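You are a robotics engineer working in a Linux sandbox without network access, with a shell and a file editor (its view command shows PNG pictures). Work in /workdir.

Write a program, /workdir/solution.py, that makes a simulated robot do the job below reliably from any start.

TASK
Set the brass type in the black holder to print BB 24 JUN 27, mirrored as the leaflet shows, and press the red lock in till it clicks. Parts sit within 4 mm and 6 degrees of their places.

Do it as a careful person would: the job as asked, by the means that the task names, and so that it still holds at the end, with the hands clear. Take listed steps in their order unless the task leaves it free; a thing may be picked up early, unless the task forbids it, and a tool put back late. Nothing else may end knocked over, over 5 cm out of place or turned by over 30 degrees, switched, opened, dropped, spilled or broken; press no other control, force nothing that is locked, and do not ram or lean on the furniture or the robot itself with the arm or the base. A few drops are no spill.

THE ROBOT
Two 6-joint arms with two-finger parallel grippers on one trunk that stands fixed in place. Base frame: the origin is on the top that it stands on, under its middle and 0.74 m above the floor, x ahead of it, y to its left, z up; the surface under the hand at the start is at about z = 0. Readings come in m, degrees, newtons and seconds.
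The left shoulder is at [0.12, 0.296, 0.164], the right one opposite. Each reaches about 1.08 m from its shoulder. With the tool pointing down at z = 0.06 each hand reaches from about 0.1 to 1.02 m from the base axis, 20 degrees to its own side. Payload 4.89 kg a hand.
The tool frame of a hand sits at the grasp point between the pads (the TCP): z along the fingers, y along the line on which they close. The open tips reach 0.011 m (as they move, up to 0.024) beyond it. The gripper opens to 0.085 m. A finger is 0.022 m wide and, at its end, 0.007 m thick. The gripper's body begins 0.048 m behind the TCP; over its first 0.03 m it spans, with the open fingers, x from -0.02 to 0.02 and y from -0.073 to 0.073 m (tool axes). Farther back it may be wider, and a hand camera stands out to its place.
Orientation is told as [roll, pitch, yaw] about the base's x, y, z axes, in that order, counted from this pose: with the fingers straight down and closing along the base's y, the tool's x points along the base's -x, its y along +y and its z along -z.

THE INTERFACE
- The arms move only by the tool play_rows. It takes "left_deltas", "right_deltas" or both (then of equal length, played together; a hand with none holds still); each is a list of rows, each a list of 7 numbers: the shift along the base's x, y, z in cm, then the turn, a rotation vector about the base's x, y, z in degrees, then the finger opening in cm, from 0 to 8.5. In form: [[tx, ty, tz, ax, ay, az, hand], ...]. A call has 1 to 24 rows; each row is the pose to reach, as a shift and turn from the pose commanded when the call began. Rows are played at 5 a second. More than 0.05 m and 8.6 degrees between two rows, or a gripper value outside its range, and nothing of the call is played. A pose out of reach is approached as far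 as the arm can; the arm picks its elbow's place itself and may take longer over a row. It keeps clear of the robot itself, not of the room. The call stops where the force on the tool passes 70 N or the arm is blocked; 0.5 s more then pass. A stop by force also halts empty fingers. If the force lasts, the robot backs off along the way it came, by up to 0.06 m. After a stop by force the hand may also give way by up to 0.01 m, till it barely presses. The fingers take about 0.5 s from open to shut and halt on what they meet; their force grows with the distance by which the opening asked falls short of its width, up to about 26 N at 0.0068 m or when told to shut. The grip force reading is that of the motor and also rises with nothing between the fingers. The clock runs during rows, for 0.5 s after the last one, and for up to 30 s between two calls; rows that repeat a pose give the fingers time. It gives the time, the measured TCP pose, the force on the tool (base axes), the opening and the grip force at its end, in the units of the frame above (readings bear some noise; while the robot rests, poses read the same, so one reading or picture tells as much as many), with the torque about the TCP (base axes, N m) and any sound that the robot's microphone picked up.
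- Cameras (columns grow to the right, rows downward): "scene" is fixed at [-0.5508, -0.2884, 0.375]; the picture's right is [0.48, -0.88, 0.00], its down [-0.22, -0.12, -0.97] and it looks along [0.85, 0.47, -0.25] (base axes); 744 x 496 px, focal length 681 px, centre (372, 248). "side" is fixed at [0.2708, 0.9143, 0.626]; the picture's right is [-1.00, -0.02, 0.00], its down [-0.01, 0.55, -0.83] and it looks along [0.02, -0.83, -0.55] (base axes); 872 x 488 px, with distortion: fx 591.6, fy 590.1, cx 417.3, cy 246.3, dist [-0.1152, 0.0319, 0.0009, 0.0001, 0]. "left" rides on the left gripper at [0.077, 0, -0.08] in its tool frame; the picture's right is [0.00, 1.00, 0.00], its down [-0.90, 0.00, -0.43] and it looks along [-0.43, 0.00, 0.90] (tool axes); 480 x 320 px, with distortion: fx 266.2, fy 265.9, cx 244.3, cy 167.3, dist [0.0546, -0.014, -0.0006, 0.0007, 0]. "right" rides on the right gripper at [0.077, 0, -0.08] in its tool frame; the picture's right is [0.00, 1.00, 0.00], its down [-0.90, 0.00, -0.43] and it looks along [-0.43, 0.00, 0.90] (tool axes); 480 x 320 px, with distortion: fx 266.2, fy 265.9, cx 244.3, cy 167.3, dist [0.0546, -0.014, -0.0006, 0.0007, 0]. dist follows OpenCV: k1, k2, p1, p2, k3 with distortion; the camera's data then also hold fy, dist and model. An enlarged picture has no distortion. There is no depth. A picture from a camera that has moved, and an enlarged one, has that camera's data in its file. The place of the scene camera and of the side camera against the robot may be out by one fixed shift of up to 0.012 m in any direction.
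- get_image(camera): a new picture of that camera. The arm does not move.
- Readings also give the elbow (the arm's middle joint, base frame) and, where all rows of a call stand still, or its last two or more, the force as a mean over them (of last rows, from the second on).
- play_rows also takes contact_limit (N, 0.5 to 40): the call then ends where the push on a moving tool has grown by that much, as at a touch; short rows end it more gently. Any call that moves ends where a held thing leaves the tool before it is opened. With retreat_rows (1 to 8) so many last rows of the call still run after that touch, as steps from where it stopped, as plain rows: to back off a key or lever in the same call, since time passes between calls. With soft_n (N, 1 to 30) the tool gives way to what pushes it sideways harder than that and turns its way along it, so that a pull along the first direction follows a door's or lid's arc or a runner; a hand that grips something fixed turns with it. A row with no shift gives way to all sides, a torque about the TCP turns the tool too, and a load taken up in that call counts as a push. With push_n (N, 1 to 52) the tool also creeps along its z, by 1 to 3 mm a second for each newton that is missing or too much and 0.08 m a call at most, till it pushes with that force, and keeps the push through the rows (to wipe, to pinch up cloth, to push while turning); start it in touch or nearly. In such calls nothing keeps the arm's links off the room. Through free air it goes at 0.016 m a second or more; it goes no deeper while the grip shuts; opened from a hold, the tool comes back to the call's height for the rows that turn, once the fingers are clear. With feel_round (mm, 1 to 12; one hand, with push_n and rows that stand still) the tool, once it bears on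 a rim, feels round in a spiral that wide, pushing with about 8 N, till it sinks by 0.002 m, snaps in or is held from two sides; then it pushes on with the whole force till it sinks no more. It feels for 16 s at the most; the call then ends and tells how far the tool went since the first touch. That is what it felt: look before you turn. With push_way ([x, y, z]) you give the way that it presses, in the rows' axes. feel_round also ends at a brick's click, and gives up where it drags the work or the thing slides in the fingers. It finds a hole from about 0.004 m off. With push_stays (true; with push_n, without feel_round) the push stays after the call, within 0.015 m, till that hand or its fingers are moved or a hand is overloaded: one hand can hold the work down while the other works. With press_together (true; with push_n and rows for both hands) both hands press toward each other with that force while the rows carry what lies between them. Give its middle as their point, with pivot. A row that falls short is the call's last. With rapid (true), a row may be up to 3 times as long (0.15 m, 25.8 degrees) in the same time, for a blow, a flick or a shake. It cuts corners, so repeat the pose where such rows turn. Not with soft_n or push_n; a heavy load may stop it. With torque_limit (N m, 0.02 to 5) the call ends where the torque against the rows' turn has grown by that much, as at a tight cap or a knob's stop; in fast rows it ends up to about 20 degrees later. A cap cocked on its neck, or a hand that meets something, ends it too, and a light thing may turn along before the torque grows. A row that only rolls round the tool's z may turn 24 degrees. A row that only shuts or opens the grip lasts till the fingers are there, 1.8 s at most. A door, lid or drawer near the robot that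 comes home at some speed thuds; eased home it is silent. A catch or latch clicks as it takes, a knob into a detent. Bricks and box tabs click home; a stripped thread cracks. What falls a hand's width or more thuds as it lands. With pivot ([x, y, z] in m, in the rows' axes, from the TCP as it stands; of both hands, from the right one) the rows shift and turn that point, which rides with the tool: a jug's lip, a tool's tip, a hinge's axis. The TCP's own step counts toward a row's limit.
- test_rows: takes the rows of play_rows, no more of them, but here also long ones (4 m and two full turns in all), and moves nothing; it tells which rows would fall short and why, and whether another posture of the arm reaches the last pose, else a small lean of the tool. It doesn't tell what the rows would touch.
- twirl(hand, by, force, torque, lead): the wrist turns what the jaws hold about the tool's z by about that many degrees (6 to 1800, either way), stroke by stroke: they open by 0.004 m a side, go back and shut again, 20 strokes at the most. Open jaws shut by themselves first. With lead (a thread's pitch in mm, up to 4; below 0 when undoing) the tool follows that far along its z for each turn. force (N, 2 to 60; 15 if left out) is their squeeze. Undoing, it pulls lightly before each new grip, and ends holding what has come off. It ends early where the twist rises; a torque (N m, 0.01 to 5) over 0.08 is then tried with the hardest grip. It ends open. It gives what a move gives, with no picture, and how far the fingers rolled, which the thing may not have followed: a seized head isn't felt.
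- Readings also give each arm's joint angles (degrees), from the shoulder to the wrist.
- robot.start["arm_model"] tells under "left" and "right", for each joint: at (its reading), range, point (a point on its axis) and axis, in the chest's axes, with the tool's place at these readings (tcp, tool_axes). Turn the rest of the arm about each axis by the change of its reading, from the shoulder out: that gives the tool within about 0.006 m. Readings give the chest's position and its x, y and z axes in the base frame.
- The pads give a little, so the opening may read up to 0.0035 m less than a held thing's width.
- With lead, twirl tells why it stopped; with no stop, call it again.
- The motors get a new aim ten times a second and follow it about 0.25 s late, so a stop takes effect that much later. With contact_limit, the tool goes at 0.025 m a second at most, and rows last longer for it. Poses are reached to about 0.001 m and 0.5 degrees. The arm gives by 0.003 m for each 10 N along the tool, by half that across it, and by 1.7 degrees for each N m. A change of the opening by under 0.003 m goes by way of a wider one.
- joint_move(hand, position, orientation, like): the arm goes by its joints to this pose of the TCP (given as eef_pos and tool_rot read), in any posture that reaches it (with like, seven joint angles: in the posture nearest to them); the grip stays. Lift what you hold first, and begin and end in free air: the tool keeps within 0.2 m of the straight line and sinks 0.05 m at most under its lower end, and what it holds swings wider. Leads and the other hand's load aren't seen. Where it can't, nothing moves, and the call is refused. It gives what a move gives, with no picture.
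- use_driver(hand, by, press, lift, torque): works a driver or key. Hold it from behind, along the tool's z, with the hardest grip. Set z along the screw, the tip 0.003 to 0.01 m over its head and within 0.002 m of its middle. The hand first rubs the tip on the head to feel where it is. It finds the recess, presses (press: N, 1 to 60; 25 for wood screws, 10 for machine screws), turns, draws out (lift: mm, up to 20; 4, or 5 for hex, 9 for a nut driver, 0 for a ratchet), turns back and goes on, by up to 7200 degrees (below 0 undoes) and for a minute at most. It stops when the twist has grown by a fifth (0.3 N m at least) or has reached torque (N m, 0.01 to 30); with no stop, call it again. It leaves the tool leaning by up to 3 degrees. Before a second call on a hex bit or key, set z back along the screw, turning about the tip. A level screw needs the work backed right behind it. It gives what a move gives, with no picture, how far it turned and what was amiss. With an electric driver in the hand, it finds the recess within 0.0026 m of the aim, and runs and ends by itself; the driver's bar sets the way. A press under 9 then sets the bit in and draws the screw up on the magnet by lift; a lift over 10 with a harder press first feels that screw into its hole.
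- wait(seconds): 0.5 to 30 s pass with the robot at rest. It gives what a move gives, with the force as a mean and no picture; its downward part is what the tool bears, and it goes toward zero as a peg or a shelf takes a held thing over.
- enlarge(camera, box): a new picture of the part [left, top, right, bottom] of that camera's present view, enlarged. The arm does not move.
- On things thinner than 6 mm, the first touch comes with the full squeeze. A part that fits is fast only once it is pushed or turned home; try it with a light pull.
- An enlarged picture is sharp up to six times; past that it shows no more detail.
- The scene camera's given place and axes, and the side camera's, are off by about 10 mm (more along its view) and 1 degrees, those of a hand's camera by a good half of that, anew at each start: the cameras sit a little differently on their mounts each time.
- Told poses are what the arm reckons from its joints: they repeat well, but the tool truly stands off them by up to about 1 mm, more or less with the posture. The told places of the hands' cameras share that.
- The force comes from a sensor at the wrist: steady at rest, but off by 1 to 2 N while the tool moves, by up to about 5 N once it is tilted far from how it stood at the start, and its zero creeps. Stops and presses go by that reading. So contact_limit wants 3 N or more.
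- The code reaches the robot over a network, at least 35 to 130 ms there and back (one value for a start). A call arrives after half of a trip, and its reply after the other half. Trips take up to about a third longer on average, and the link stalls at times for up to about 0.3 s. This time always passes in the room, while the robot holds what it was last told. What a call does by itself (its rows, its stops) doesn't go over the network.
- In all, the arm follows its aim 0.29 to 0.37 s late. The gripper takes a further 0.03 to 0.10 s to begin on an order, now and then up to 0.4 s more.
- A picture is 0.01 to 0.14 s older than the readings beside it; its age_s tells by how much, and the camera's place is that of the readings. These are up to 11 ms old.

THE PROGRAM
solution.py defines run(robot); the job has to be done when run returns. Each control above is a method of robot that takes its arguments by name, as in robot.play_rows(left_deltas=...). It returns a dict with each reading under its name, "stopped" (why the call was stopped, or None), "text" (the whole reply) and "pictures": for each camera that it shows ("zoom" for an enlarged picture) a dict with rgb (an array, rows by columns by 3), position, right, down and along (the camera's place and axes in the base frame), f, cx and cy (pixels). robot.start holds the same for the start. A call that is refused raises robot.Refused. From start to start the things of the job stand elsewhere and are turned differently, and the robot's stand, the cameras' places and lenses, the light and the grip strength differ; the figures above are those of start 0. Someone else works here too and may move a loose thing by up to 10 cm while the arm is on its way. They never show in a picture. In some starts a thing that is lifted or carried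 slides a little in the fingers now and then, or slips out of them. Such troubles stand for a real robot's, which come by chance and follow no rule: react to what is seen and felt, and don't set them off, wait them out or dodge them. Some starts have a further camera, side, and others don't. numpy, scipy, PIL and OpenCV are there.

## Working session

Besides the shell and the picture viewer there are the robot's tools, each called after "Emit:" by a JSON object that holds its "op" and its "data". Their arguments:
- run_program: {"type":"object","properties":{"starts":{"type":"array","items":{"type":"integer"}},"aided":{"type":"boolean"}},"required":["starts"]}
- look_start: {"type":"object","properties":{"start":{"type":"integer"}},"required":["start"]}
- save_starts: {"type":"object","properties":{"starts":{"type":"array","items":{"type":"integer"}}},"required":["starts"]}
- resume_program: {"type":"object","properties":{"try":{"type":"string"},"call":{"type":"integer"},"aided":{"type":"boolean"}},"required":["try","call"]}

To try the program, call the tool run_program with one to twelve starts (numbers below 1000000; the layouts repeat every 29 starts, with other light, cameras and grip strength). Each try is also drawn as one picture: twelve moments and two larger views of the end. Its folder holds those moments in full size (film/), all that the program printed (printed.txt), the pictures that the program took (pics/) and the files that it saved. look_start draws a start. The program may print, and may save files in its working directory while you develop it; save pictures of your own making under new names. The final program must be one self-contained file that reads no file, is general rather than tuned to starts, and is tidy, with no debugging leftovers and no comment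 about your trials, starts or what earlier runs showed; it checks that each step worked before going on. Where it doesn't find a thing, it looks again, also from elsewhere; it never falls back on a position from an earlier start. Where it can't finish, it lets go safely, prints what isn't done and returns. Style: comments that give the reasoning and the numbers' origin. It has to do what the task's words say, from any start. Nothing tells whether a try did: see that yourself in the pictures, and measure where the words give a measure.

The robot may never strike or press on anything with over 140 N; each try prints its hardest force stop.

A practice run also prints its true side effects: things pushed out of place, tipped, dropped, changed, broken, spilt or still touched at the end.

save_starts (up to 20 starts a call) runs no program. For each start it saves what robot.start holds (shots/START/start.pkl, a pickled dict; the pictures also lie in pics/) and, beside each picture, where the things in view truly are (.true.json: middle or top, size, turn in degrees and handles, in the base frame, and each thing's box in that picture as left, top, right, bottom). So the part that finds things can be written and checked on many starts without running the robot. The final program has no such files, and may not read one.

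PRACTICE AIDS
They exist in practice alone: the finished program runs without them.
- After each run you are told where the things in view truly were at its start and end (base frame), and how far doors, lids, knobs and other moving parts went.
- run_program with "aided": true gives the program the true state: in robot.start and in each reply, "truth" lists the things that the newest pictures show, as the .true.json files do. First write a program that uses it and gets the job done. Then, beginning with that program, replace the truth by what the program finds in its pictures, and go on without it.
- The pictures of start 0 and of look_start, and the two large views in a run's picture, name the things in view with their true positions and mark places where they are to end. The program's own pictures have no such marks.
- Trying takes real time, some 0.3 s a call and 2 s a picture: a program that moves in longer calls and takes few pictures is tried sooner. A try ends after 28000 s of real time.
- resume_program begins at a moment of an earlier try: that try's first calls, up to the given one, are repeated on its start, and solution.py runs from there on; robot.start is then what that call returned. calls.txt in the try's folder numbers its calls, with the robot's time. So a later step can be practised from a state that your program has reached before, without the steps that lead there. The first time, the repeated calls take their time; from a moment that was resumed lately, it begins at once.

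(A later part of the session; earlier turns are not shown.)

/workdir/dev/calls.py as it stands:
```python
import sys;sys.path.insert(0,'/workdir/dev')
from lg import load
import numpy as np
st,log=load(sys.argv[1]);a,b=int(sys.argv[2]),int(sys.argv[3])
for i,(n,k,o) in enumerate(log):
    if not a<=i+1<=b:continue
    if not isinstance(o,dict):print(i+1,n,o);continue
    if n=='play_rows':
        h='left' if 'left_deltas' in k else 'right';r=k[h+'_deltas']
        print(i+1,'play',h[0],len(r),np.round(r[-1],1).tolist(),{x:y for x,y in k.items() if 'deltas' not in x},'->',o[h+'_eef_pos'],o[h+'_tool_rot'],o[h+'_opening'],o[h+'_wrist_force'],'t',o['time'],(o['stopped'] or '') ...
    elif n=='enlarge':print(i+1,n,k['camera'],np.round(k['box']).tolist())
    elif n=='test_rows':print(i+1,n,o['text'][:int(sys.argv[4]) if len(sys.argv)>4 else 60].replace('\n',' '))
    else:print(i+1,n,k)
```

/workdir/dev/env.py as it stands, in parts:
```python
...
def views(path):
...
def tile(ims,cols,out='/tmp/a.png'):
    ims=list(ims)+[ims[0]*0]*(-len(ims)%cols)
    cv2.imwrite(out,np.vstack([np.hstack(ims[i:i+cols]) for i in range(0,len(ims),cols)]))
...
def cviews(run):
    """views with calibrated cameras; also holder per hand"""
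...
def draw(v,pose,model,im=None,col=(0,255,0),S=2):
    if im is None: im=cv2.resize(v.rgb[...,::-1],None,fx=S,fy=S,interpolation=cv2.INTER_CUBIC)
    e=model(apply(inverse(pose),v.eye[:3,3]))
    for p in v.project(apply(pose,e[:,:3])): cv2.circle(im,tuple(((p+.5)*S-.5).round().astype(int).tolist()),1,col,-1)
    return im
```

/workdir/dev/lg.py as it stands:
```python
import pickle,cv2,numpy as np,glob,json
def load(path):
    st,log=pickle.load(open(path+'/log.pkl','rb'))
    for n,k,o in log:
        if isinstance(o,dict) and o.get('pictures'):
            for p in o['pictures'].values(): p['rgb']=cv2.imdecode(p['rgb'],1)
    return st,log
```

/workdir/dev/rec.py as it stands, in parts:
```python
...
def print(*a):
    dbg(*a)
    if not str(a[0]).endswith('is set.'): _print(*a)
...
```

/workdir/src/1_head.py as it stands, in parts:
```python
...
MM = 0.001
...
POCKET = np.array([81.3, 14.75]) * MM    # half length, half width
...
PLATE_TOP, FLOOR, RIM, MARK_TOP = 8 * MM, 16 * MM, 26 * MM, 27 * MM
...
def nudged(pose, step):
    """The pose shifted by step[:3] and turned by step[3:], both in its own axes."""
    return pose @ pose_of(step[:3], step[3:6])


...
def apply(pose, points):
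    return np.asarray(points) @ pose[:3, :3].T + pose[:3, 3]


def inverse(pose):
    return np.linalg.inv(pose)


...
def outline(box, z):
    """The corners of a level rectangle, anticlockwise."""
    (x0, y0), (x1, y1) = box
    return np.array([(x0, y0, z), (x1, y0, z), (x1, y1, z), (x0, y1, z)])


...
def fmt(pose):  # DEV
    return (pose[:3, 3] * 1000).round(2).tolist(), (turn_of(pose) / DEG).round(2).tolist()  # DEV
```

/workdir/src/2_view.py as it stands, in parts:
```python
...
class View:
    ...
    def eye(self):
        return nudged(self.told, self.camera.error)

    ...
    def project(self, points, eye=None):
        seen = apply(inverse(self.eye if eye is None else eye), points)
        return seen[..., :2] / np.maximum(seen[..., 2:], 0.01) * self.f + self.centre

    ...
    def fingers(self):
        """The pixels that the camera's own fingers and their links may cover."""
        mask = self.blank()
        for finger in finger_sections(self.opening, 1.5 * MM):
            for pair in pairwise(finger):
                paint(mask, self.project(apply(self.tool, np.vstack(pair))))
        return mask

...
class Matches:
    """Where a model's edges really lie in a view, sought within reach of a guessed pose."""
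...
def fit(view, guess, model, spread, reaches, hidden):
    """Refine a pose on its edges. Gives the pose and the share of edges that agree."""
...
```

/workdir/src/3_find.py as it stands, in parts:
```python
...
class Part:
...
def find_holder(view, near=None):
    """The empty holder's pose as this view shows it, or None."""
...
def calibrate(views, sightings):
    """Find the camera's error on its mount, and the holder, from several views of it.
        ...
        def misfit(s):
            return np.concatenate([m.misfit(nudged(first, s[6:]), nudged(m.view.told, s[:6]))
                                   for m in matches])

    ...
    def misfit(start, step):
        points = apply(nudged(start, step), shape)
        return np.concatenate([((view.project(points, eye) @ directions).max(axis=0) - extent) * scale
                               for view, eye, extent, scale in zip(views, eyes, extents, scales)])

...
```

Emit:
{"op": "run_program", "data": {"starts": [2,4,6,7,8,9,10,11]}}

```text
start 2: the program ran to its end; ended at 441 s after 453 calls; force stops 0; side effects: none; picture: runs/025_start2/film.png
truly, at the start (base frame, m): figure seven type slug middle [0.211, 0.143, 0.013], turned 18.0 degrees; figure two type slug middle [0.416, 0.144, 0.013], turned -109.0 degrees; june type slug middle [0.332, -0.201, 0.018], turned 87.0 degrees; figure four type slug middle [0.184, 0.334, 0.013], turned -158.0 degrees; figure two type slug middle [0.387, 0.31, 0.018], turned 131.0 degrees; best before type slug middle [0.215, -0.165, 0.013], turned 174.0 degrees; type lock middle [0.429, 0.027, 0.017], turned -137.0 degrees; leaflet middle [0.632, 0.1, 0.133], turned -82.0 degrees; figure three type slug middle [0.418, 0.365, 0.018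], turned -88.0 degrees; january type slug middle [0.418, -0.2, 0.018], turned -76.0 degrees; figure tray middle [0.383, 0.362, 0.006], turned -86.0 degrees; figure five type slug middle [0.343, 0.424, 0.018], turned -84.0 degrees; word tray middle [0.375, -0.163, 0.006], turned -79.0 degrees; july type slug middle [0.332, -0.125, 0.018], turned -77.0 degrees
truly, at the end (base frame, m): figure seven type slug middle [0.325, 0.173, 0.029], turned -90.0 degrees; figure two type slug middle [0.325, 0.156, 0.029], turned -90.0 degrees; june type slug middle [0.325, 0.126, 0.029], turned -90.0 degrees; figure four type slug middle [0.325, 0.096, 0.029], turned -90.0 degrees; figure two type slug middle [0.325, 0.08, 0.029], turned -90.0 degrees; best before type slug middle [0.325, 0.056, 0.029], turned -90.0 degrees; type lock middle [0.325, 0.029, 0.033], turned 90.0 degrees; figure five type slug middle [0.343, 0.424, 0.018], turned -84.0 degrees; figure three type slug middle [0.418, 0.365, 0.018], turned -88.0 degrees; figure tray middle [0.383, 0.362, 0.006], turned -86.0 degrees
Trying again: 4 slipped out of the fingers.
The holder prints BB 24 JUN 27 and the lock has clicked.
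calls 453 cpu 24.5 time 440.9

start 4: the program ran to its end; ended at 310 s after 258 calls; force stops 0; side effects: none; picture: runs/025_start4/film.png
truly, at the start (base frame, m): figure seven type slug middle [0.338, 0.103, 0.013], turned -142.0 degrees; figure two type slug middle [0.385, 0.206, 0.018], turned -54.0 degrees; june type slug middle [0.187, -0.069, 0.013], turned -83.0 degrees; figure four type slug middle [0.397, 0.06, 0.013], turned 131.0 degrees; figure two type slug middle [0.083, -0.044, 0.013], turned -96.0 degrees; best before type slug middle [0.094, -0.174, 0.013], turned -117.0 degrees; type lock middle [0.137, -0.027, 0.017], turned 22.0 degrees; leaflet middle [0.555, -0.109, 0.133], turned -97.0 degrees; figure three type slug middle [0.364, 0.253, 0.018], turned -93.0 degrees; figure tray middle [0.329, 0.254, 0.006], turned -91.0 degrees; figure five type slug middle [0.296, 0.32, 0.018], turned -89.0 degrees; january type slug middle [0.36, -0.365, 0.018], turned -87.0 degrees
truly, at the end (base frame, m): figure seven type slug middle [0.325, 0.023, 0.029], turned -90.0 degrees; figure two type slug middle [0.325, 0.006, 0.029], turned -90.0 degrees; june type slug middle [0.325, -0.024, 0.029], turned -90.0 degrees; figure four type slug middle [0.325, -0.054, 0.029], turned -90.0 degrees; figure two type slug middle [0.325, -0.071, 0.029], turned -90.0 degrees; best before type slug middle [0.325, -0.094, 0.029], turned -90.0 degrees; type lock middle [0.325, -0.121, 0.033], turned -90.0 degrees; january type slug middle [0.36, -0.365, 0.018], turned -87.0 degrees; figure five type slug middle [0.296, 0.32, 0.018], turned -89.0 degrees; word tray middle [0.325, -0.32, 0.006], turned -90.0 degrees
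The holder prints BB 24 JUN 27 and the lock has clicked.
calls 258 cpu 15.5 time 309.5

start 6: the program ran to its end; ended at 316 s after 291 calls; force stops 0; side effects: none; picture: runs/025_start6/film.png
truly, at the start (base frame, m): figure seven type slug middle [0.539, 0.083, 0.013], turned -114.0 degrees; figure two type slug middle [0.369, 0.097, 0.018], turned -86.0 degrees; june type slug middle [0.083, -0.142, 0.013], turned -26.0 degrees; figure four type slug middle [0.209, -0.136, 0.013], turned -154.0 degrees; figure two type slug middle [0.191, 0.085, 0.013], turned 142.0 degrees; best before type slug middle [0.186, 0.032, 0.013], turned -177.0 degrees; type lock middle [0.258, -0.128, 0.017], turned -110.0 degrees; leaflet middle [0.594, -0.221, 0.133], turned -82.0 degrees; figure three type slug middle [0.36, 0.17, 0.018], turned -92.0 degrees; january type slug middle [0.36, -0.415, 0.018], turned -87.0 degrees; figure tray middle [0.325, 0.17, 0.006], turned -90.0 degrees; word tray middle [0.325, -0.37, 0.006], turned -90.0 degrees; figure five type slug middle [0.29, 0.235, 0.018], turned -88.0 degrees; july type slug middle [0.29, -0.325, 0.018], turned -88.0 degrees
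truly, at the end (base frame, m): figure seven type slug middle [0.325, -0.027, 0.029], turned -90.0 degrees; figure two type slug middle [0.325, -0.044, 0.029], turned -90.0 degrees; june type slug middle [0.325, -0.074, 0.029], turned -90.0 degrees; figure four type slug middle [0.325, -0.104, 0.029], turned -90.0 degrees; figure two type slug middle [0.325, -0.121, 0.029], turned -90.0 degrees; best before type slug middle [0.325, -0.144, 0.029], turned -90.0 degrees; type lock middle [0.325, -0.171, 0.033], turned 90.0 degrees; january type slug middle [0.36, -0.415, 0.018], turned -87.0 degrees; word tray middle [0.325, -0.37, 0.006], turned -90.0 degrees; july type slug middle [0.29, -0.325, 0.018], turned -88.0 degrees
Trying again: BB slipped out of the fingers.
Trying again: BB is no longer where it was seen.
The holder prints BB 24 JUN 27 and the lock has clicked.
calls 291 cpu 16.7 time 316.2

start 7: the program ran to its end; ended at 386 s after 344 calls; force stops 0; side effects: none; picture: runs/025_start7/film.png
truly, at the start (base frame, m): figure seven type slug middle [0.22, -0.093, 0.013], turned -74.0 degrees; figure two type slug middle [0.485, 0.383, 0.013], turned -132.0 degrees; june type slug middle [0.107, -0.069, 0.013], turned -72.0 degrees; figure four type slug middle [0.157, -0.026, 0.013], turned -9.0 degrees; figure two type slug middle [0.422, -0.054, 0.013], turned -117.0 degrees; best before type slug middle [0.245, -0.357, 0.013], turned 151.0 degrees; type lock middle [0.422, 0.047, 0.017], turned -132.0 degrees; leaflet middle [0.596, 0.103, 0.133], turned -78.0 degrees; january type slug middle [0.386, -0.329, 0.018], turned -67.0 degrees; figure three type slug middle [0.36, 0.27, 0.018], turned -92.0 degrees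; word tray middle [0.338, -0.299, 0.006], turned -70.0 degrees; figure tray middle [0.325, 0.27, 0.006], turned -90.0 degrees; july type slug middle [0.289, -0.269, 0.018], turned -68.0 degrees; figure five type slug middle [0.29, 0.335, 0.018], turned -88.0 degrees
truly, at the end (base frame, m): figure seven type slug middle [0.325, 0.073, 0.029], turned -90.0 degrees; figure two type slug middle [0.325, -0.02, 0.029], turned -90.0 degrees; june type slug middle [0.325, 0.026, 0.029], turned -90.0 degrees; figure four type slug middle [0.325, -0.004, 0.029], turned -90.0 degrees; figure two type slug middle [0.325, 0.056, 0.029], turned -90.0 degrees; best before type slug middle [0.325, -0.044, 0.029], turned -90.0 degrees; type lock middle [0.325, -0.071, 0.033], turned 90.0 degrees; january type slug middle [0.385, -0.329, 0.018], turned -67.0 degrees; figure five type slug middle [0.29, 0.335, 0.018], turned -88.0 degrees; word tray middle [0.337, -0.299, 0.006], turned -70.0 degrees; figure three type slug middle [0.36, 0.27, 0.018], turned -92.0 degrees
Trying again: 2 is no longer where it was seen.
The holder prints BB 24 JUN 27 and the lock has clicked.
calls 344 cpu 18.9 time 385.9

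start 8: the program ran to its end; ended at 3553 s after 2775 calls; force stops 0; side effects: none; picture: runs/025_start8/film.png
truly, at the start (base frame, m): figure seven type slug middle [0.461, 0.352, 0.013], turned -26.0 degrees; figure two type slug middle [0.211, 0.035, 0.013], turned -126.0 degrees; june type slug middle [0.42, 0.085, 0.013], turned -156.0 degrees; figure four type slug middle [0.404, 0.153, 0.013], turned -105.0 degrees; figure two type slug middle [0.137, 0.241, 0.013], turned 128.0 degrees; best before type slug middle [0.17, -0.326, 0.013], turned 73.0 degrees; type lock middle [0.138, -0.122, 0.017], turned -11.0 degrees; leaflet middle [0.607, 0.168, 0.133], turned -96.0 degrees; figure three type slug middle [0.36, 0.37, 0.018], turned -92.0 degrees; figure five type slug middle [0.29, 0.435, 0.018], turned -88.0 degrees; figure tray middle [0.325, 0.37, 0.006], turned -90.0 degrees; july type slug middle [0.29, -0.125, 0.018], turned -88.0 degrees; word tray middle [0.325, -0.17, 0.006], turned -90.0 degrees; january type slug middle [0.36, -0.215, 0.018], turned -87.0 degrees
truly, at the end (base frame, m): figure seven type slug middle [0.325, 0.172, 0.029], turned -90.0 degrees; figure two type slug middle [0.241, 0.116, 0.013], turned -90.0 degrees; june type slug middle [0.42, 0.085, 0.013], turned -156.0 degrees; figure four type slug middle [0.404, 0.153, 0.013], turned -105.0 degrees; figure two type slug middle [0.137, 0.241, 0.013], turned 128.0 degrees; best before type slug middle [0.17, -0.326, 0.013], turned 73.0 degrees; type lock middle [0.138, -0.122, 0.017], turned -11.0 degrees; figure five type slug middle [0.29, 0.435, 0.018], turned -88.0 degrees; figure three type slug middle [0.36, 0.37, 0.018],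 turned -92.0 degrees; figure tray middle [0.325, 0.37, 0.006], turned -90.0 degrees
in: 2 does not go into the pocket.
Trying again: 2 does not go into the pocket.
Trying again: 2 does not go into the pocket.
Trying again: 2 does not go into the pocket.
Trying again: 2 does not go into the pocket.
Trying again: 2 does not go into the pocket.
Trying again: 2 does not go into the pocket.
Trying again: 2 does not go into the pocket.
Trying again: 2 does not go into the pocket.
Trying again: 2 does not go into the pocket.
Trying again: 2 does not go into the pocket.
Trying again: 2 does not go into the pocket.
Trying again: 2 does not go into the pocket.
Trying again: 2 does not go into the pocket.
Trying again: 2 does not go into the pocket.
Trying again: 2 does not go into the pocket.
Trying again: 2 does not go into the pocket.
Trying again: 2 does not go into the pocket.
Trying again: 2 does not go into the pocket.
Trying again: 2 does not go into the pocket.
Trying again: 2 does not go into the pocket.
Trying again: 2 does not go into the pocket.
Trying again: 2 does not go into the pocket.
Trying again: 2 does not go into the pocket.
Trying again: 2 does not go into the pocket.
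Trying again: 2 does not go into the pocket.
Trying again: 2 does not go into the pocket.
Trying again: 2 does not go into the pocket.
Trying again: 2 does not go into the pocket.
Trying again: 2 does not go into the pocket.
Trying again: 2 does not go into the pocket.
Trying again: 2 does not go into the pocket.
Trying again: 2 does not go into the pocket.
Trying again: 2 does not go into the pocket.
Trying again: 2 does not go into the pocket.
Trying again: 2 does not go into the pocket.
Trying again: 2 does not go into the pocket.
Trying again: 2 does not go into the pocket.
Trying again: 2 does not go into the pocket.
Trying again: 2 does not go into the pocket.
Trying again: 2 does not go into the pocket.
Trying again: 2 does not go into the pocket.
Trying again: 2 does not go into the pocket.
Trying again: 2 does not go into the pocket.
Trying again: 2 does not go into the pocket.
Trying again: 2 does not go into the pocket.
Trying again: 2 does not go into the pocket.
Trying again: 2 does not go into the pocket.
Trying again: 2 does not go into the pocket.
Trying again: 2 does not go into the pocket.
Trying again: 2 does not go into the pocket.
Trying again: 2 does not go into the pocket.
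Trying again: 2 does not go into the pocket.
Giving up: too many steps have failed.
Not done: still to be set are 2, JUN, 4, 2, BB, lock.
calls 2775 cpu 50.2 time 3553.2

start 9: the program ran to its end; ended at 368 s after 329 calls; force stops 0; side effects: none; picture: runs/025_start9/film.png
truly, at the start (base frame, m): figure seven type slug middle [0.43, 0.213, 0.013], turned 103.0 degrees; figure two type slug middle [0.269, 0.368, 0.018], turned -131.0 degrees; june type slug middle [0.039, -0.136, 0.013], turned 45.0 degrees; figure four type slug middle [0.064, 0.108, 0.013], turned -171.0 degrees; figure two type slug middle [0.164, 0.084, 0.013], turned 108.0 degrees; best before type slug middle [0.433, -0.121, 0.013], turned -40.0 degrees; type lock middle [0.132, -0.064, 0.017], turned 107.0 degrees; leaflet middle [0.595, 0.017, 0.133], turned -89.0 degrees; figure three type slug middle [0.267, 0.316, 0.018], turned -92.0 degrees; figure tray middle [0.232, 0.316, 0.006], turned -90.0 degrees; figure five type slug middle [0.197, 0.381, 0.018], turned -88.0 degrees; january type slug middle [0.31, -0.315, 0.018], turned -87.0 degrees; word tray middle [0.275, -0.27, 0.006], turned -90.0 degrees; july type slug middle [0.24, -0.225, 0.018], turned -88.0 degrees
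truly, at the end (base frame, m): figure seven type slug middle [0.275, 0.073, 0.029], turned -90.0 degrees; figure two type slug middle [0.275, -0.02, 0.029], turned -90.0 degrees; june type slug middle [0.275, 0.026, 0.029], turned -90.0 degrees; figure four type slug middle [0.275, -0.004, 0.029], turned -90.0 degrees; figure two type slug middle [0.275, 0.056, 0.029], turned -90.0 degrees; best before type slug middle [0.275, -0.044, 0.029], turned -90.0 degrees; type lock middle [0.275, -0.071, 0.033], turned -90.0 degrees; january type slug middle [0.31, -0.315, 0.018], turned -87.0 degrees; figure five type slug middle [0.197, 0.381, 0.018], turned -88.0 degrees; figure three type slug middle [0.267, 0.316, 0.018], turned -92.0 degrees
Trying again: JUN is not seen in the fingers as it was taken.
The holder prints BB 24 JUN 27 and the lock has clicked.
calls 329 cpu 17.1 time 367.8

start 10: the program ran to its end; ended at 328 s after 301 calls; force stops 0; side effects: none; picture: runs/025_start10/film.png
truly, at the start (base frame, m): figure seven type slug middle [0.219, -0.09, 0.013], turned 159.0 degrees; figure two type slug middle [0.197, 0.108, 0.013], turned 98.0 degrees; june type slug middle [0.449, -0.325, 0.013], turned 43.0 degrees; figure four type slug middle [0.296, 0.149, 0.018], turned -34.0 degrees; figure two type slug middle [0.313, 0.35, 0.013], turned 90.0 degrees; best before type slug middle [0.21, -0.267, 0.013], turned 46.0 degrees; type lock middle [0.142, -0.179, 0.017], turned 20.0 degrees; leaflet middle [0.623, -0.165, 0.133], turned -98.0 degrees; january type slug middle [0.36, -0.415, 0.018], turned -87.0 degrees; figure three type slug middle [0.388, 0.161, 0.018], turned -96.0 degrees; word tray middle [0.325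, -0.37, 0.006], turned -90.0 degrees; figure tray middle [0.353, 0.163, 0.006], turned -94.0 degrees; july type slug middle [0.29, -0.325, 0.018], turned -88.0 degrees; figure five type slug middle [0.323, 0.231, 0.018], turned -92.0 degrees
truly, at the end (base frame, m): figure seven type slug middle [0.325, -0.027, 0.029], turned -90.0 degrees; figure two type slug middle [0.325, -0.044, 0.029], turned -90.0 degrees; june type slug middle [0.325, -0.074, 0.029], turned -90.0 degrees; figure four type slug middle [0.325, -0.104, 0.029], turned -91.0 degrees; figure two type slug middle [0.325, -0.121, 0.029], turned -90.0 degrees; best before type slug middle [0.325, -0.144, 0.029], turned -90.0 degrees; type lock middle [0.325, -0.171, 0.033], turned -90.0 degrees; january type slug middle [0.36, -0.415, 0.018], turned -87.0 degrees; word tray middle [0.325, -0.37, 0.006], turned -90.0 degrees; july type slug middle [0.29, -0.325, 0.018], turned -88.0 degrees
The holder prints BB 24 JUN 27 and the lock has clicked.
calls 301 cpu 16.5 time 327.7

start 11: the program ran to its end; ended at 287 s after 249 calls; force stops 0; side effects: none; picture: runs/025_start11/film.png
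truly, at the start (base frame, m): figure seven type slug middle [0.241, 0.09, 0.013], turned -92.0 degrees; figure two type slug middle [0.223, 0.221, 0.013], turned 102.0 degrees; june type slug middle [0.18, -0.17, 0.013], turned 175.0 degrees; figure four type slug middle [0.452, 0.238, 0.013], turned 45.0 degrees; figure two type slug middle [0.138, 0.178, 0.013], turned 7.0 degrees; best before type slug middle [0.384, -0.003, 0.013], turned -78.0 degrees; type lock middle [0.095, 0.071, 0.017], turned -173.0 degrees; leaflet middle [0.603, 0.174, 0.133], turned -94.0 degrees; figure three type slug middle [0.36, 0.37, 0.018], turned -92.0 degrees; july type slug middle [0.29, -0.125, 0.018], turned -88.0 degrees; january type slug middle [0.36, -0.215, 0.018], turned -87.0 degrees; figure tray middle [0.325, 0.37, 0.006], turned -90.0 degrees; word tray middle [0.325, -0.17, 0.006], turned -90.0 degrees; figure five type slug middle [0.29, 0.435, 0.018], turned -88.0 degrees
truly, at the end (base frame, m): figure seven type slug middle [0.325, 0.173, 0.029], turned -90.0 degrees; figure two type slug middle [0.325, 0.156, 0.029], turned -90.0 degrees; june type slug middle [0.325, 0.126, 0.029], turned -90.0 degrees; figure four type slug middle [0.325, 0.096, 0.029], turned -90.0 degrees; figure two type slug middle [0.325, 0.079, 0.029], turned -90.0 degrees; best before type slug middle [0.325, 0.056, 0.029], turned -90.0 degrees; type lock middle [0.325, 0.029, 0.033], turned 89.0 degrees; figure five type slug middle [0.29, 0.435, 0.018], turned -88.0 degrees; figure three type slug middle [0.36, 0.37, 0.018], turned -92.0 degrees; figure tray middle [0.325, 0.37, 0.006], turned -90.0 degrees
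The holder prints BB 24 JUN 27 and the lock has clicked.
calls 249 cpu 15.8 time 287.4
```

```bash
cd /workdir; sed -n '/pick 7/,$p' runs/025_start8/dev.txt | head -48 | cut -c1-170; grep -h calibrated runs/025_start8/dev.txt
```

```text
[84] pick 7 left 0 0 0.028 3
[86]   refind 7 0.92 0.99 ([-1.25, 1.95, -2.07], [0.02, -0.18, 0.05])
[89]   refind 7 0.84 1.0 ([-0.04, -0.19, -0.63], [-0.04, -0.23, 0.03])
[89]   beside ([-0.58, 0.59, -0.07], [-0.15, 0.48, 0.23]) z -0.6
[94]   refind 7 0.79 0.93 ([0.15, -1.12, -0.04], [0.15, -0.76, 0.35])
[95]   holder 0.99 ([-0.65, 0.09, -0.48], [0.0, -0.01, -0.03]) held ([3.93, -1.12, 24.41], [-0.15, -0.76, -0.35])
[98]   down ([1.95, 0.39, 0.02], [-0.15, -0.25, 0.2]) [-0.2  0.3  0.6] True
[99]   slid ([0.35, -0.21, 0.02], [-0.15, -0.25, 0.2]) [-0.1 -0.1  0.3] False
[102]   refind 7 0.87 0.91 ([-0.14, -0.18, 0.09], [0.01, -0.22, -0.19])
[102]   at 7 ([-0.14, -0.18, 0.09], [0.01, -0.22, -0.19]) 103.0
[103] pick 2 left 0 0 0.028 3
[105]   refind 2 0.91 1.0 ([-3.09, -2.42, -3.94], [-0.02, 0.08, -0.14])
[108]   refind 2 0.82 0.96 ([0.33, -0.27, -0.82], [0.05, 0.1, 0.14])
[108]   beside ([0.52, 0.73, -0.83], [-0.16, -0.03, 0.06]) z -0.9
[114]   refind 2 0.81 0.95 ([-1.12, -0.91, 0.1], [0.32, -0.21, 0.41])
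[115]   holder 0.96 ([-0.86, 0.13, -0.5], [0.0, -0.01, -0.05]) held ([4.97, -0.91, 24.03], [-0.32, -0.21, -0.41])
[118]   down ([1.75, 0.17, 10.31], [-0.28, 0.0, 0.18]) [-0.1  0.3  0.4] True
[120]   down ([2.4, -0.33, 10.21], [0.12, 0.1, -0.12]) [-0.1  0.3 -0.1] True
[122]   down ([2.0, 0.92, 11.01], [0.02, 0.1, -0.12]) [-0.2 -0.1  0.6] True
[124]   down ([2.21, -0.73, 11.11], [0.12, 0.1, -0.12]) [-0.1  0.1  0. ] True
[126]   down ([2.0, 1.92, 11.11], [0.02, 0.1, -0.12]) [0.1 0.2 0.2] True
[129]   refind 2 0.82 0.93 ([0.08, 0.06, 0.06], [0.24, 0.12, 0.32])
[130]   holder 0.97 ([-0.92, 0.2, -0.51], [0.0, -0.01, -0.07]) held ([4.89, -0.85, 23.96], [-0.56, -0.09, -0.73])
[133]   down ([1.93, -0.07, 10.37], [-0.14, 0.03, 0.21]) [ 0.  -0.2  0.3] True
[135]   down ([1.83, -1.27, 11.37], [-0.14, 0.03, 0.21]) [-0.6 -0.3  0.1] True
[137]   down ([2.02, 0.97, 11.27], [-0.14, 0.03, -0.29]) [0.2 0.  0.2] True
[139]   down ([1.92, -1.13, 11.27], [-0.14, 0.03, -0.29]) [-0.8 -0.1  0.5] True
[141]   down ([1.92, 1.17, 11.07], [-0.14, 0.03, -0.29]) [0.  0.  0.1] True
[141] Trying again: 2 does not go into the pocket.
[143] aside ([240.0, 120.0, 13.0], [-0.0, -0.0, -90.0]) 3
[146]   stands ([0.14, 0.38, 0.54], [0.04, 0.02, -0.03]) [-0.3  0.3  0.6]
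[149] pick 2 left 0 0 0.028 3
[151]   refind 2 0.89 1.0 ([-0.11, 0.04, -0.17], [0.09, -0.26, -0.76])
[154]   refind 2 0.8 0.98 ([0.18, 0.04, -0.48], [0.08, 0.21, 0.11])
[154]   beside ([0.16, 0.03, -0.24], [0.17, -0.05, 0.04]) z -0.7
[159]   refind 2 0.83 0.97 ([0.04, -1.09, -0.31], [0.37, 0.13, 0.42])
[160]   holder 0.97 ([-0.67, 0.06, -0.52], [0.01, -0.01, -0.08]) held ([3.4, -1.09, 24.85], [-0.37, 0.13, -0.42])
[163]   down ([2.09, 0.72, 9.97], [-0.04, -0.06, -0.08]) [-0.3  0.2  0.1] True
[165]   down ([1.99, -0.48, 9.87], [-0.04, -0.06, -0.08]) [-0.6  0.   1. ] True
[167]   down ([1.69, 0.72, 10.07], [-0.04, -0.06, -0.08]) [-0.5 -0.1  0.4] True
[169]   down ([1.79, -1.28, 10.47], [-0.04, -0.06, -0.08]) [-0.9  0.4  0.5] True
[171]   down ([2.08, 1.42, 10.37], [-0.04, -0.06, -0.08]) [-0.1  0.1  0.2] True
[174]   refind 2 0.82 0.93 ([0.14, 0.14, -0.02], [0.26, -0.0, 0.4])
[175]   holder 0.99 ([-0.68, 0.22, -0.54], [0.0, -0.01, -0.06]) held ([3.26, -0.95, 24.88], [-0.63, 0.13, -0.83])
[178]   down ([2.44, 0.31, 9.66], [0.22, -0.06, 0.3]) [-0.1  0.   0.4] True
[180]   down ([1.95, -0.79, 10.36], [0.22, -0.06, 0.3]) [-0.7 -0.2  0.4] True
[182]   down ([2.3, 1.14, 10.28], [0.03, 0.24, -0.0]) [0.  0.  0.4] True
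[184]   down ([2.31, -1.11, 10.58], [0.13, 0.24, -0.0]) [0.  0.4 0.9] True
[26] calibrated right 1.0 ([325.13, 101.11, 0.0], [-0.0, -0.0, -90.09]) ([0.8, 1.43, 7.38], [-0.4, -0.69, 0.25])
[69] calibrated left 0.87 ([323.71, 102.85, 0.0], [-0.0, -0.0, -90.11]) ([-2.46, -13.8, 8.62], [0.33, -0.09, -0.21])
```

```bash
cd /workdir; python3 dev/calls.py runs/025_start8 112 126 | cut -c1-200; cd dev; cat > c10.py <<'E'
import env
from env import *
V,H=cviews('025_start8');N=pickle.load(open('/workdir/runs/025_start8/notes.pkl','rb'))
ims=[]
for k in (95,115):
    v=V[k];n=[n for n in N if n[0]==k and n[1]=='holder'][0]
    h,a=fit(v,n[2],holder_edges,[MM, MM, 0.3 * MM, 1e-3, 1e-3, 3e-3],[2*MM,1.2*MM,.8*MM],v.fingers())
    im=draw(v,h,holder_edges)
    ring=v.project(apply(h,outline([-POCKET,POCKET],RIM)))
    cv2.polylines(im,[((ring+.5)*2-.5).round().astype(np.int32)],True,(0,255,255),1)
    ims.append(im)
for k in (102,114):
    ims.append(cv2.resize(V[k].rgb[...,::-1],None,fx=2,fy=2))
tile(ims,2)
E
python3 c10.py
```

```text
112 test_rows every row is in reach
113 play l 8 [11.4, 12.1, 0.0, 0.1, 0.1, 35.9, 0.0] {} -> [0.3239, 0.1557, 0.095] [0.0, -0.1, -90.3] 0.0281 [-0.1, -0.2, -0.9] t 117.0  
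114 enlarge left [152.0, 188.0, 349.0, 320.0]
115 enlarge left [68.0, 92.0, 410.0, 320.0]
116 play l 1 [0.1, -0.2, 0.0, 0.2, 0.3, -0.4, 0.0] {} -> [0.3253, 0.1532, 0.0951] [-0.6, 0.1, -90.3] 0.0281 [-0.5, 0.0, -0.3] t 118.3  
117 play l 8 [-0.0, 0.0, -3.0, 0.0, -0.0, -0.0, 0.0] {'contact_limit': 4.0} -> [0.3251, 0.1536, 0.0654] [-0.6, 0.1, -90.3] 0.0281 [-0.5, 0.3, -0.7] t 120.7  
118 play l 13 [-0.0, -0.0, -1.5, 0.0, -0.0, -0.0, 0.0] {'contact_limit': 4} -> [0.3253, 0.1536, 0.0628] [-0.6, 0.2, -90.4] 0.0281 [-0.1, 0.3, 0.4] t 122.5 stopped in row 6 (left hand): the force on th
119 play l 1 [-0.1, -0.0, 0.3, -0.0, -0.0, -0.0, 0.0] {'contact_limit': 4.0} -> [0.3244, 0.1531, 0.0654] [-0.3, 0.3, -90.7] 0.0281 [0.2, 0.1, -1.3] t 123.5  
120 play l 13 [-0.0, 0.0, -1.5, -0.0, 0.0, 0.0, 0.0] {'contact_limit': 4} -> [0.3246, 0.1529, 0.0627] [-0.2, 0.3, -90.7] 0.0281 [-0.1, 0.3, -0.1] t 125.1 stopped in row 5 (left hand): the force on the
121 play l 1 [0.1, 0.0, 0.3, -0.0, 0.0, 0.0, 0.0] {'contact_limit': 4.0} -> [0.3257, 0.1535, 0.0654] [-0.3, 0.3, -90.7] 0.0281 [-0.2, 0.0, -1.2] t 126.1  
122 play l 13 [-0.0, -0.0, -1.5, -0.0, 0.0, 0.0, 0.0] {'contact_limit': 4} -> [0.3259, 0.1533, 0.0635] [-0.3, 0.3, -90.7] 0.0281 [-0.2, -0.1, 0.6] t 127.6 stopped in row 5 (left hand): the force on th
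123 play l 1 [-0.2, -0.0, 0.2, -0.0, 0.0, 0.0, 0.0] {'contact_limit': 4.0} -> [0.3239, 0.1535, 0.0651] [-0.3, 0.3, -90.7] 0.0281 [0.0, 0.5, -1.3] t 128.7  
124 play l 13 [-0.0, -0.0, -1.5, -0.0, 0.0, 0.0, 0.0] {'contact_limit': 4} -> [0.3242, 0.1531, 0.0636] [-0.2, 0.3, -90.7] 0.0281 [-0.1, 0.1, 0.0] t 130.3 stopped in row 5 (left hand): the force on the
125 play l 1 [0.3, 0.0, 0.2, -0.0, 0.0, 0.0, 0.0] {'contact_limit': 4.0} -> [0.3266, 0.1537, 0.0655] [-0.3, 0.3, -90.7] 0.0281 [-0.3, 0.0, -1.3] t 131.3  
126 play l 13 [-0.0, -0.0, -1.5, -0.0, 0.0, 0.0, 0.0] {'contact_limit': 4} -> [0.3269, 0.1533, 0.0636] [-0.3, 0.3, -90.7] 0.0281 [0.1, 0.2, 0.2] t 132.8 stopped in row 4 (left hand): the force on the 
```

View /tmp/a.png

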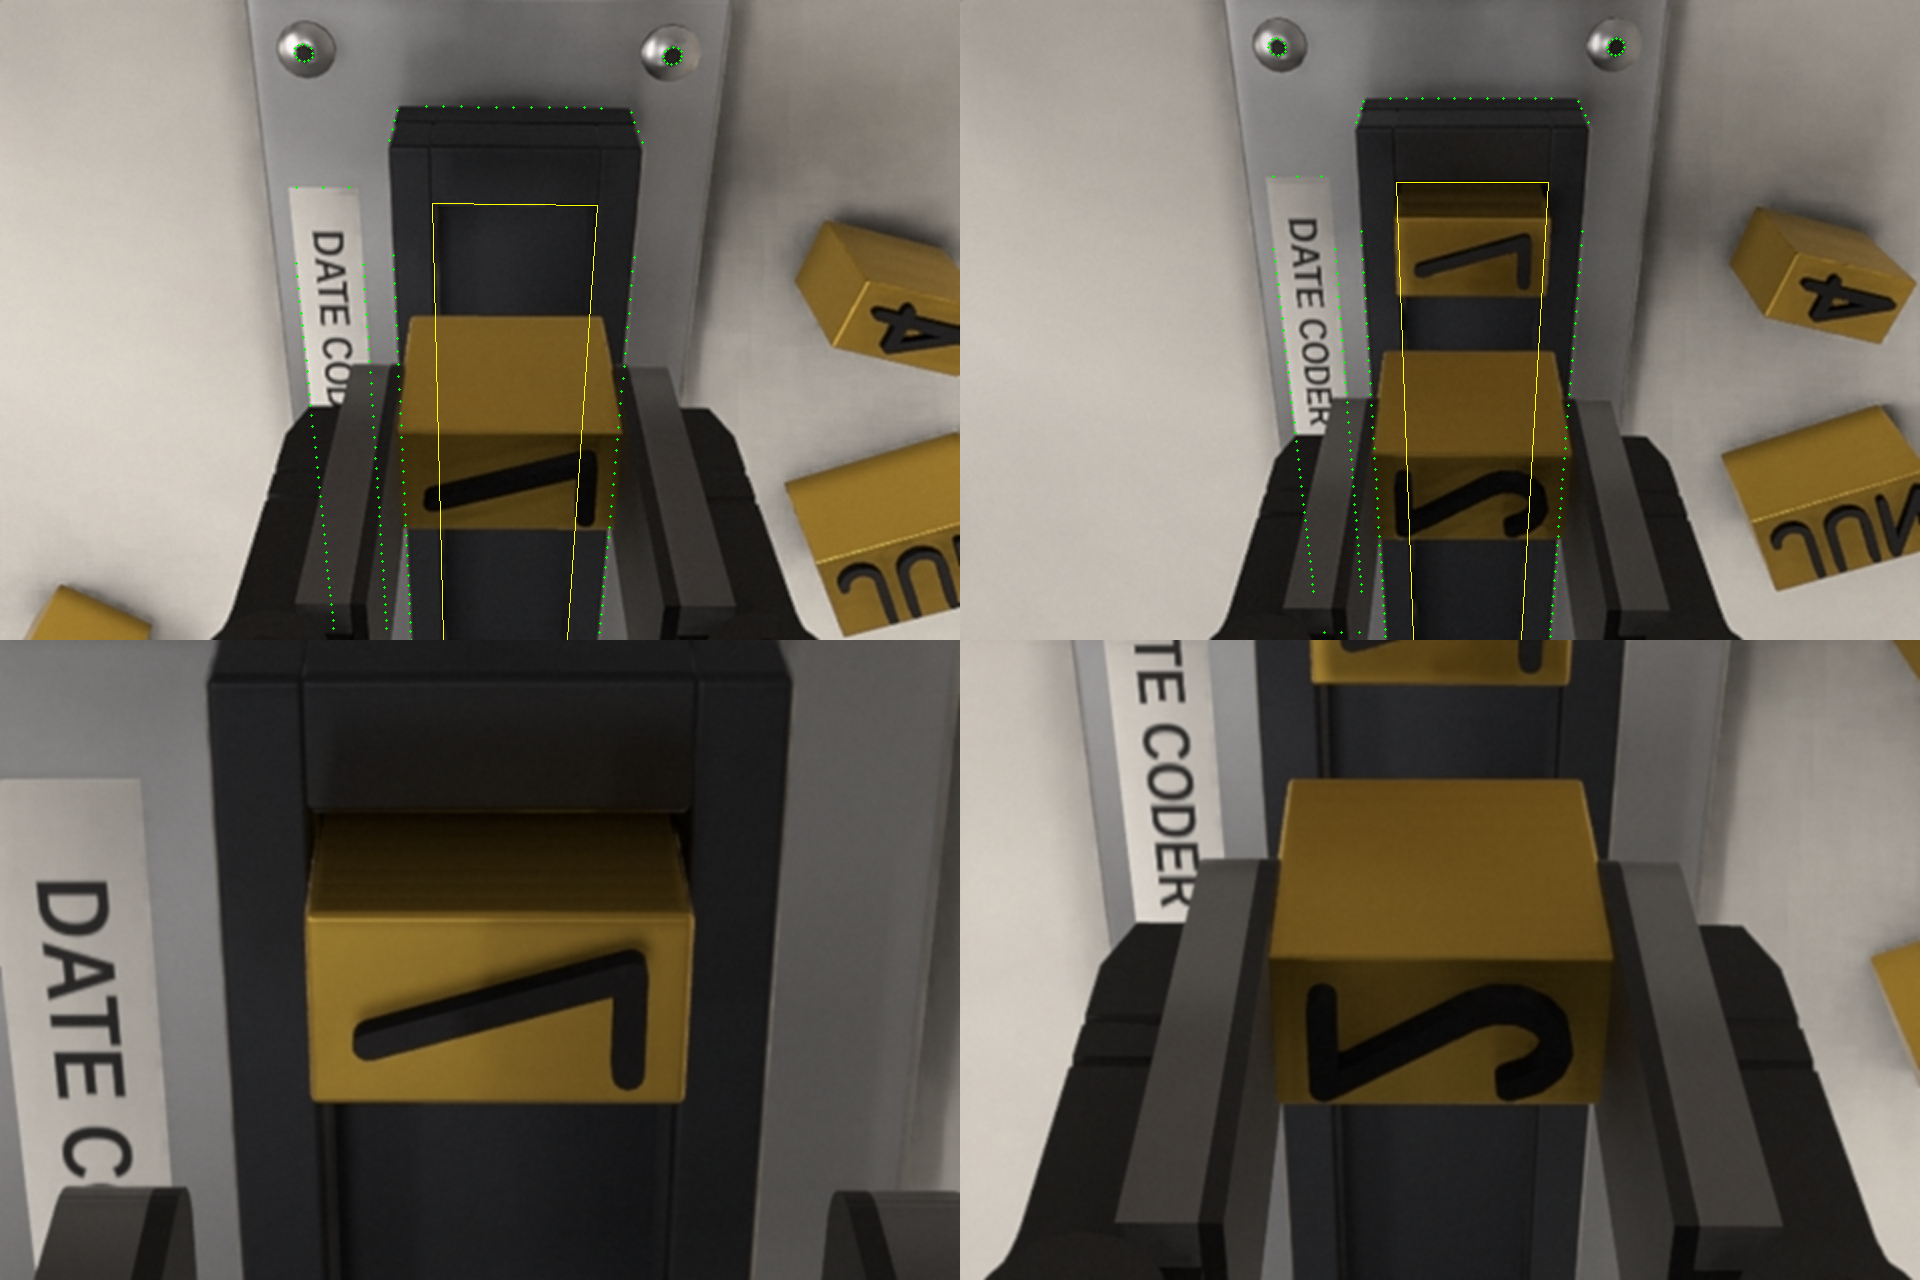

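```bash
cd /workdir; grep -h calibrat runs/02[35]_start*/dev.txt | grep -v "views 6" | cut -c1-150; cd dev; cat > c11.py <<'E'
import env
from env import *
run=sys.argv[1];hand=sys.argv[2]
V=views('/workdir/runs/'+run)
end=[int(re.match(r'\[(\d+)',l)[1]) for l in open(f'/workdir/runs/{run}/dev.txt') if 'calibrated '+hand in l][0]
W=[v for v in V if v.hand==hand and v.call<=end]
h0=find_holder(W[1]);vs=W[2:]
S=[find_holder(v,h0) for v in vs]
for v,s in zip(vs,S):print(v.call,fmt(s))
h,a=calibrate(vs,S);print(a,fmt(h),fmt(nudged(np.eye(4),vs[0].camera.error)))
for v in vs:
    m=Matches(v,h,holder_edges,MM,v.fingers());print(v.call,m.sought,len(m.points),np.round(np.percentile(np.abs(m.misfit(h))*1000,[50,75,90]),2), fmt(inverse(h)@find_holder(v,h)))
tile([draw(v,h,holder_edges,S=1.3) for v in vs],3)
E
python3 c11.py 025_start8 left
```

```text
[26] calibrated right 1.0 ([324.11, -0.36, 0.0], [0.0, 0.0, -89.85]) ([0.29, 4.41, -8.8], [0.34, -0.06, 0.49])
[70] calibrated left 0.97 ([324.59, -0.25, 0.0], [0.0, 0.0, -89.84]) ([-5.5, -2.89, 0.14], [0.32, 0.19, -0.07])
[26] calibrated right 1.0 ([274.9, -49.08, 0.0], [0.0, 0.0, -89.88]) ([3.38, -0.3, -11.19], [0.18, -0.54, 0.43])
[70] calibrated left 0.98 ([273.76, -49.02, 0.0], [-0.0, -0.0, -90.09]) ([-2.19, 2.92, 5.31], [-0.18, -0.71, -0.3])
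[26] calibrated right 1.0 ([325.66, 99.45, 0.0], [0.0, 0.0, -90.0]) ([-7.06, -1.89, -7.29], [-0.34, -0.47, -0.51])
[69] calibrated left 1.0 ([325.45, 99.42, 0.0], [-0.0, -0.0, -90.33]) ([-1.55, 2.38, -15.1], [-0.35, 0.64, 0.5])
[25] calibrated right 1.0 ([324.56, 50.18, 0.0], [0.0, 0.0, -89.81]) ([2.5, -3.04, 0.11], [0.0, 0.12, 0.19])
[69] calibrated left 1.0 ([326.51, 48.64, 0.0], [-0.0, -0.0, -90.08]) ([2.28, -3.07, 2.8], [-0.06, -0.23, -0.42])
[26] calibrated right 1.0 ([324.47, -100.37, 0.0], [0.0, 0.0, -89.62]) ([-1.28, -0.89, 5.49], [-1.09, 0.1, -0.34])
[71] calibrated left 0.99 ([324.92, -101.23, 0.0], [-0.0, -0.0, -90.42]) ([-7.15, -1.43, -4.44], [-0.18, -0.2, 0.15])
[25] calibrated right 0.96 ([324.54, 100.62, 0.0], [0.0, 0.0, -89.86]) ([2.82, -5.36, 7.32], [-0.06, -0.06, 0.46])
[70] calibrated left 0.98 ([323.69, 100.65, 0.0], [-0.0, -0.0, -90.65]) ([3.42, -2.71, -2.19], [0.34, -0.43, 1.0])
[26] calibrated right 0.99 ([324.34, 99.02, 0.0], [0.0, 0.0, -89.58]) ([0.69, -0.37, -2.41], [0.2, 0.84, 0.02])
[70] calibration views 5
[70] calibrated left 0.99 ([325.84, 99.25, 0.0], [-0.0, -0.0, -90.15]) ([10.37, -4.49, 2.37], [0.22, -0.4, 0.99])
[25] calibrated right 0.99 ([325.52, -49.27, 0.0], [-0.0, -0.0, -90.31]) ([2.48, 3.46, -2.63], [-0.39, -0.06, 0.57])
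[70] calibrated left 0.98 ([324.45, -49.76, 0.0], [-0.0, -0.0, -90.21]) ([1.53, -4.52, 4.99], [0.06, -0.36, 0.69])
[26] calibrated right 0.99 ([325.0, -100.56, 0.0], [-0.0, -0.0, -90.55]) ([1.58, -4.35, 6.7], [0.16, -0.06, 0.72])
[69] calibrated left 0.98 ([325.79, -100.87, 0.0], [-0.0, -0.0, -90.43]) ([3.56, -1.91, -7.68], [0.11, -0.61, 0.64])
[26] calibrated right 0.99 ([325.62, 0.06, 0.0], [0.0, 0.0, -89.9]) ([-7.64, -1.24, -2.32], [0.29, -0.15, -0.38])
[69] calibrated left 1.0 ([324.26, 0.86, 0.0], [-0.0, -0.0, -90.02]) ([-1.01, 1.01, 8.74], [-0.32, -0.05, -0.45])
[26] calibrated right 1.0 ([325.13, 101.11, 0.0], [-0.0, -0.0, -90.09]) ([0.8, 1.43, 7.38], [-0.4, -0.69, 0.25])
[69] calibration views 5
[69] calibrated left 0.87 ([323.71, 102.85, 0.0], [-0.0, -0.0, -90.11]) ([-2.46, -13.8, 8.62], [0.33, -0.09, -0.21])
[25] calibrated right 0.99 ([274.88, 1.16, 0.0], [-0.0, -0.0, -90.03]) ([-3.05, 0.8, -0.71], [-0.06, -0.01, -0.49])
[68] calibrated left 0.93 ([274.01, 2.27, 0.0], [0.0, 0.0, -89.79]) ([-3.63, 5.61, -1.35], [-0.34, -0.26, -1.03])Traceback (most recent call last):
  File "/workdir/dev/c11.py", line 9, in <module>
    for v,s in zip(vs,S):print(v.call,fmt(s))
                                      ~~~^^^
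  File "<string>", line 204, in fmt
TypeError: 'NoneType' object is not subscriptable
```

```bash
cd /workdir/dev; sed -i 's/^for v,s in zip(vs,S):print.*/print([v.call for v,s in zip(vs,S) if s is None]);allv=vs;vs,S=zip(*[(v,s) for v,s in zip(vs,S) if s is not None])\nfor v,s in zip(vs,S):print(v.call,fmt(s))/; s/for v in vs\],3)/for v in allv],3)/' c11.py; python3 c11.py 025_start8 left
```

```text
[53]
56 ([336.01, 108.94, 1.58], [0.52, -0.55, -90.38])
59 ([322.05, 116.9, 11.53], [-2.57, -1.4, -90.14])
62 ([322.21, 116.54, 12.77], [-1.15, -0.35, -90.2])
66 ([328.84, 91.91, 13.1], [-0.5, -0.39, -90.3])
69 ([328.48, 93.09, 13.47], [-0.62, -0.92, -90.25])
0.873888897153147 ([323.74, 102.72, 0.0], [-0.0, -0.0, -90.12]) ([-2.45, -13.92, 8.67], [0.29, -0.09, -0.21])
56 330 154 [0.46 0.96 1.11] ([2.57, -2.44, -0.68], [0.25, -0.06, 0.02])
59 322 250 [0.11 0.25 0.59] ([-5.37, -0.17, -1.0], [-0.15, -0.87, 0.07])
62 330 281 [0.13 0.29 0.8 ] ([4.18, -0.03, -0.48], [-0.17, 0.26, -0.0])
66 330 322 [0.12 0.21 0.47] ([0.71, -0.07, -1.3], [-0.26, -0.34, -0.02])
69 322 316 [0.13 0.26 0.39] ([0.05, -0.09, -0.77], [-0.02, -0.72, 0.01])
```

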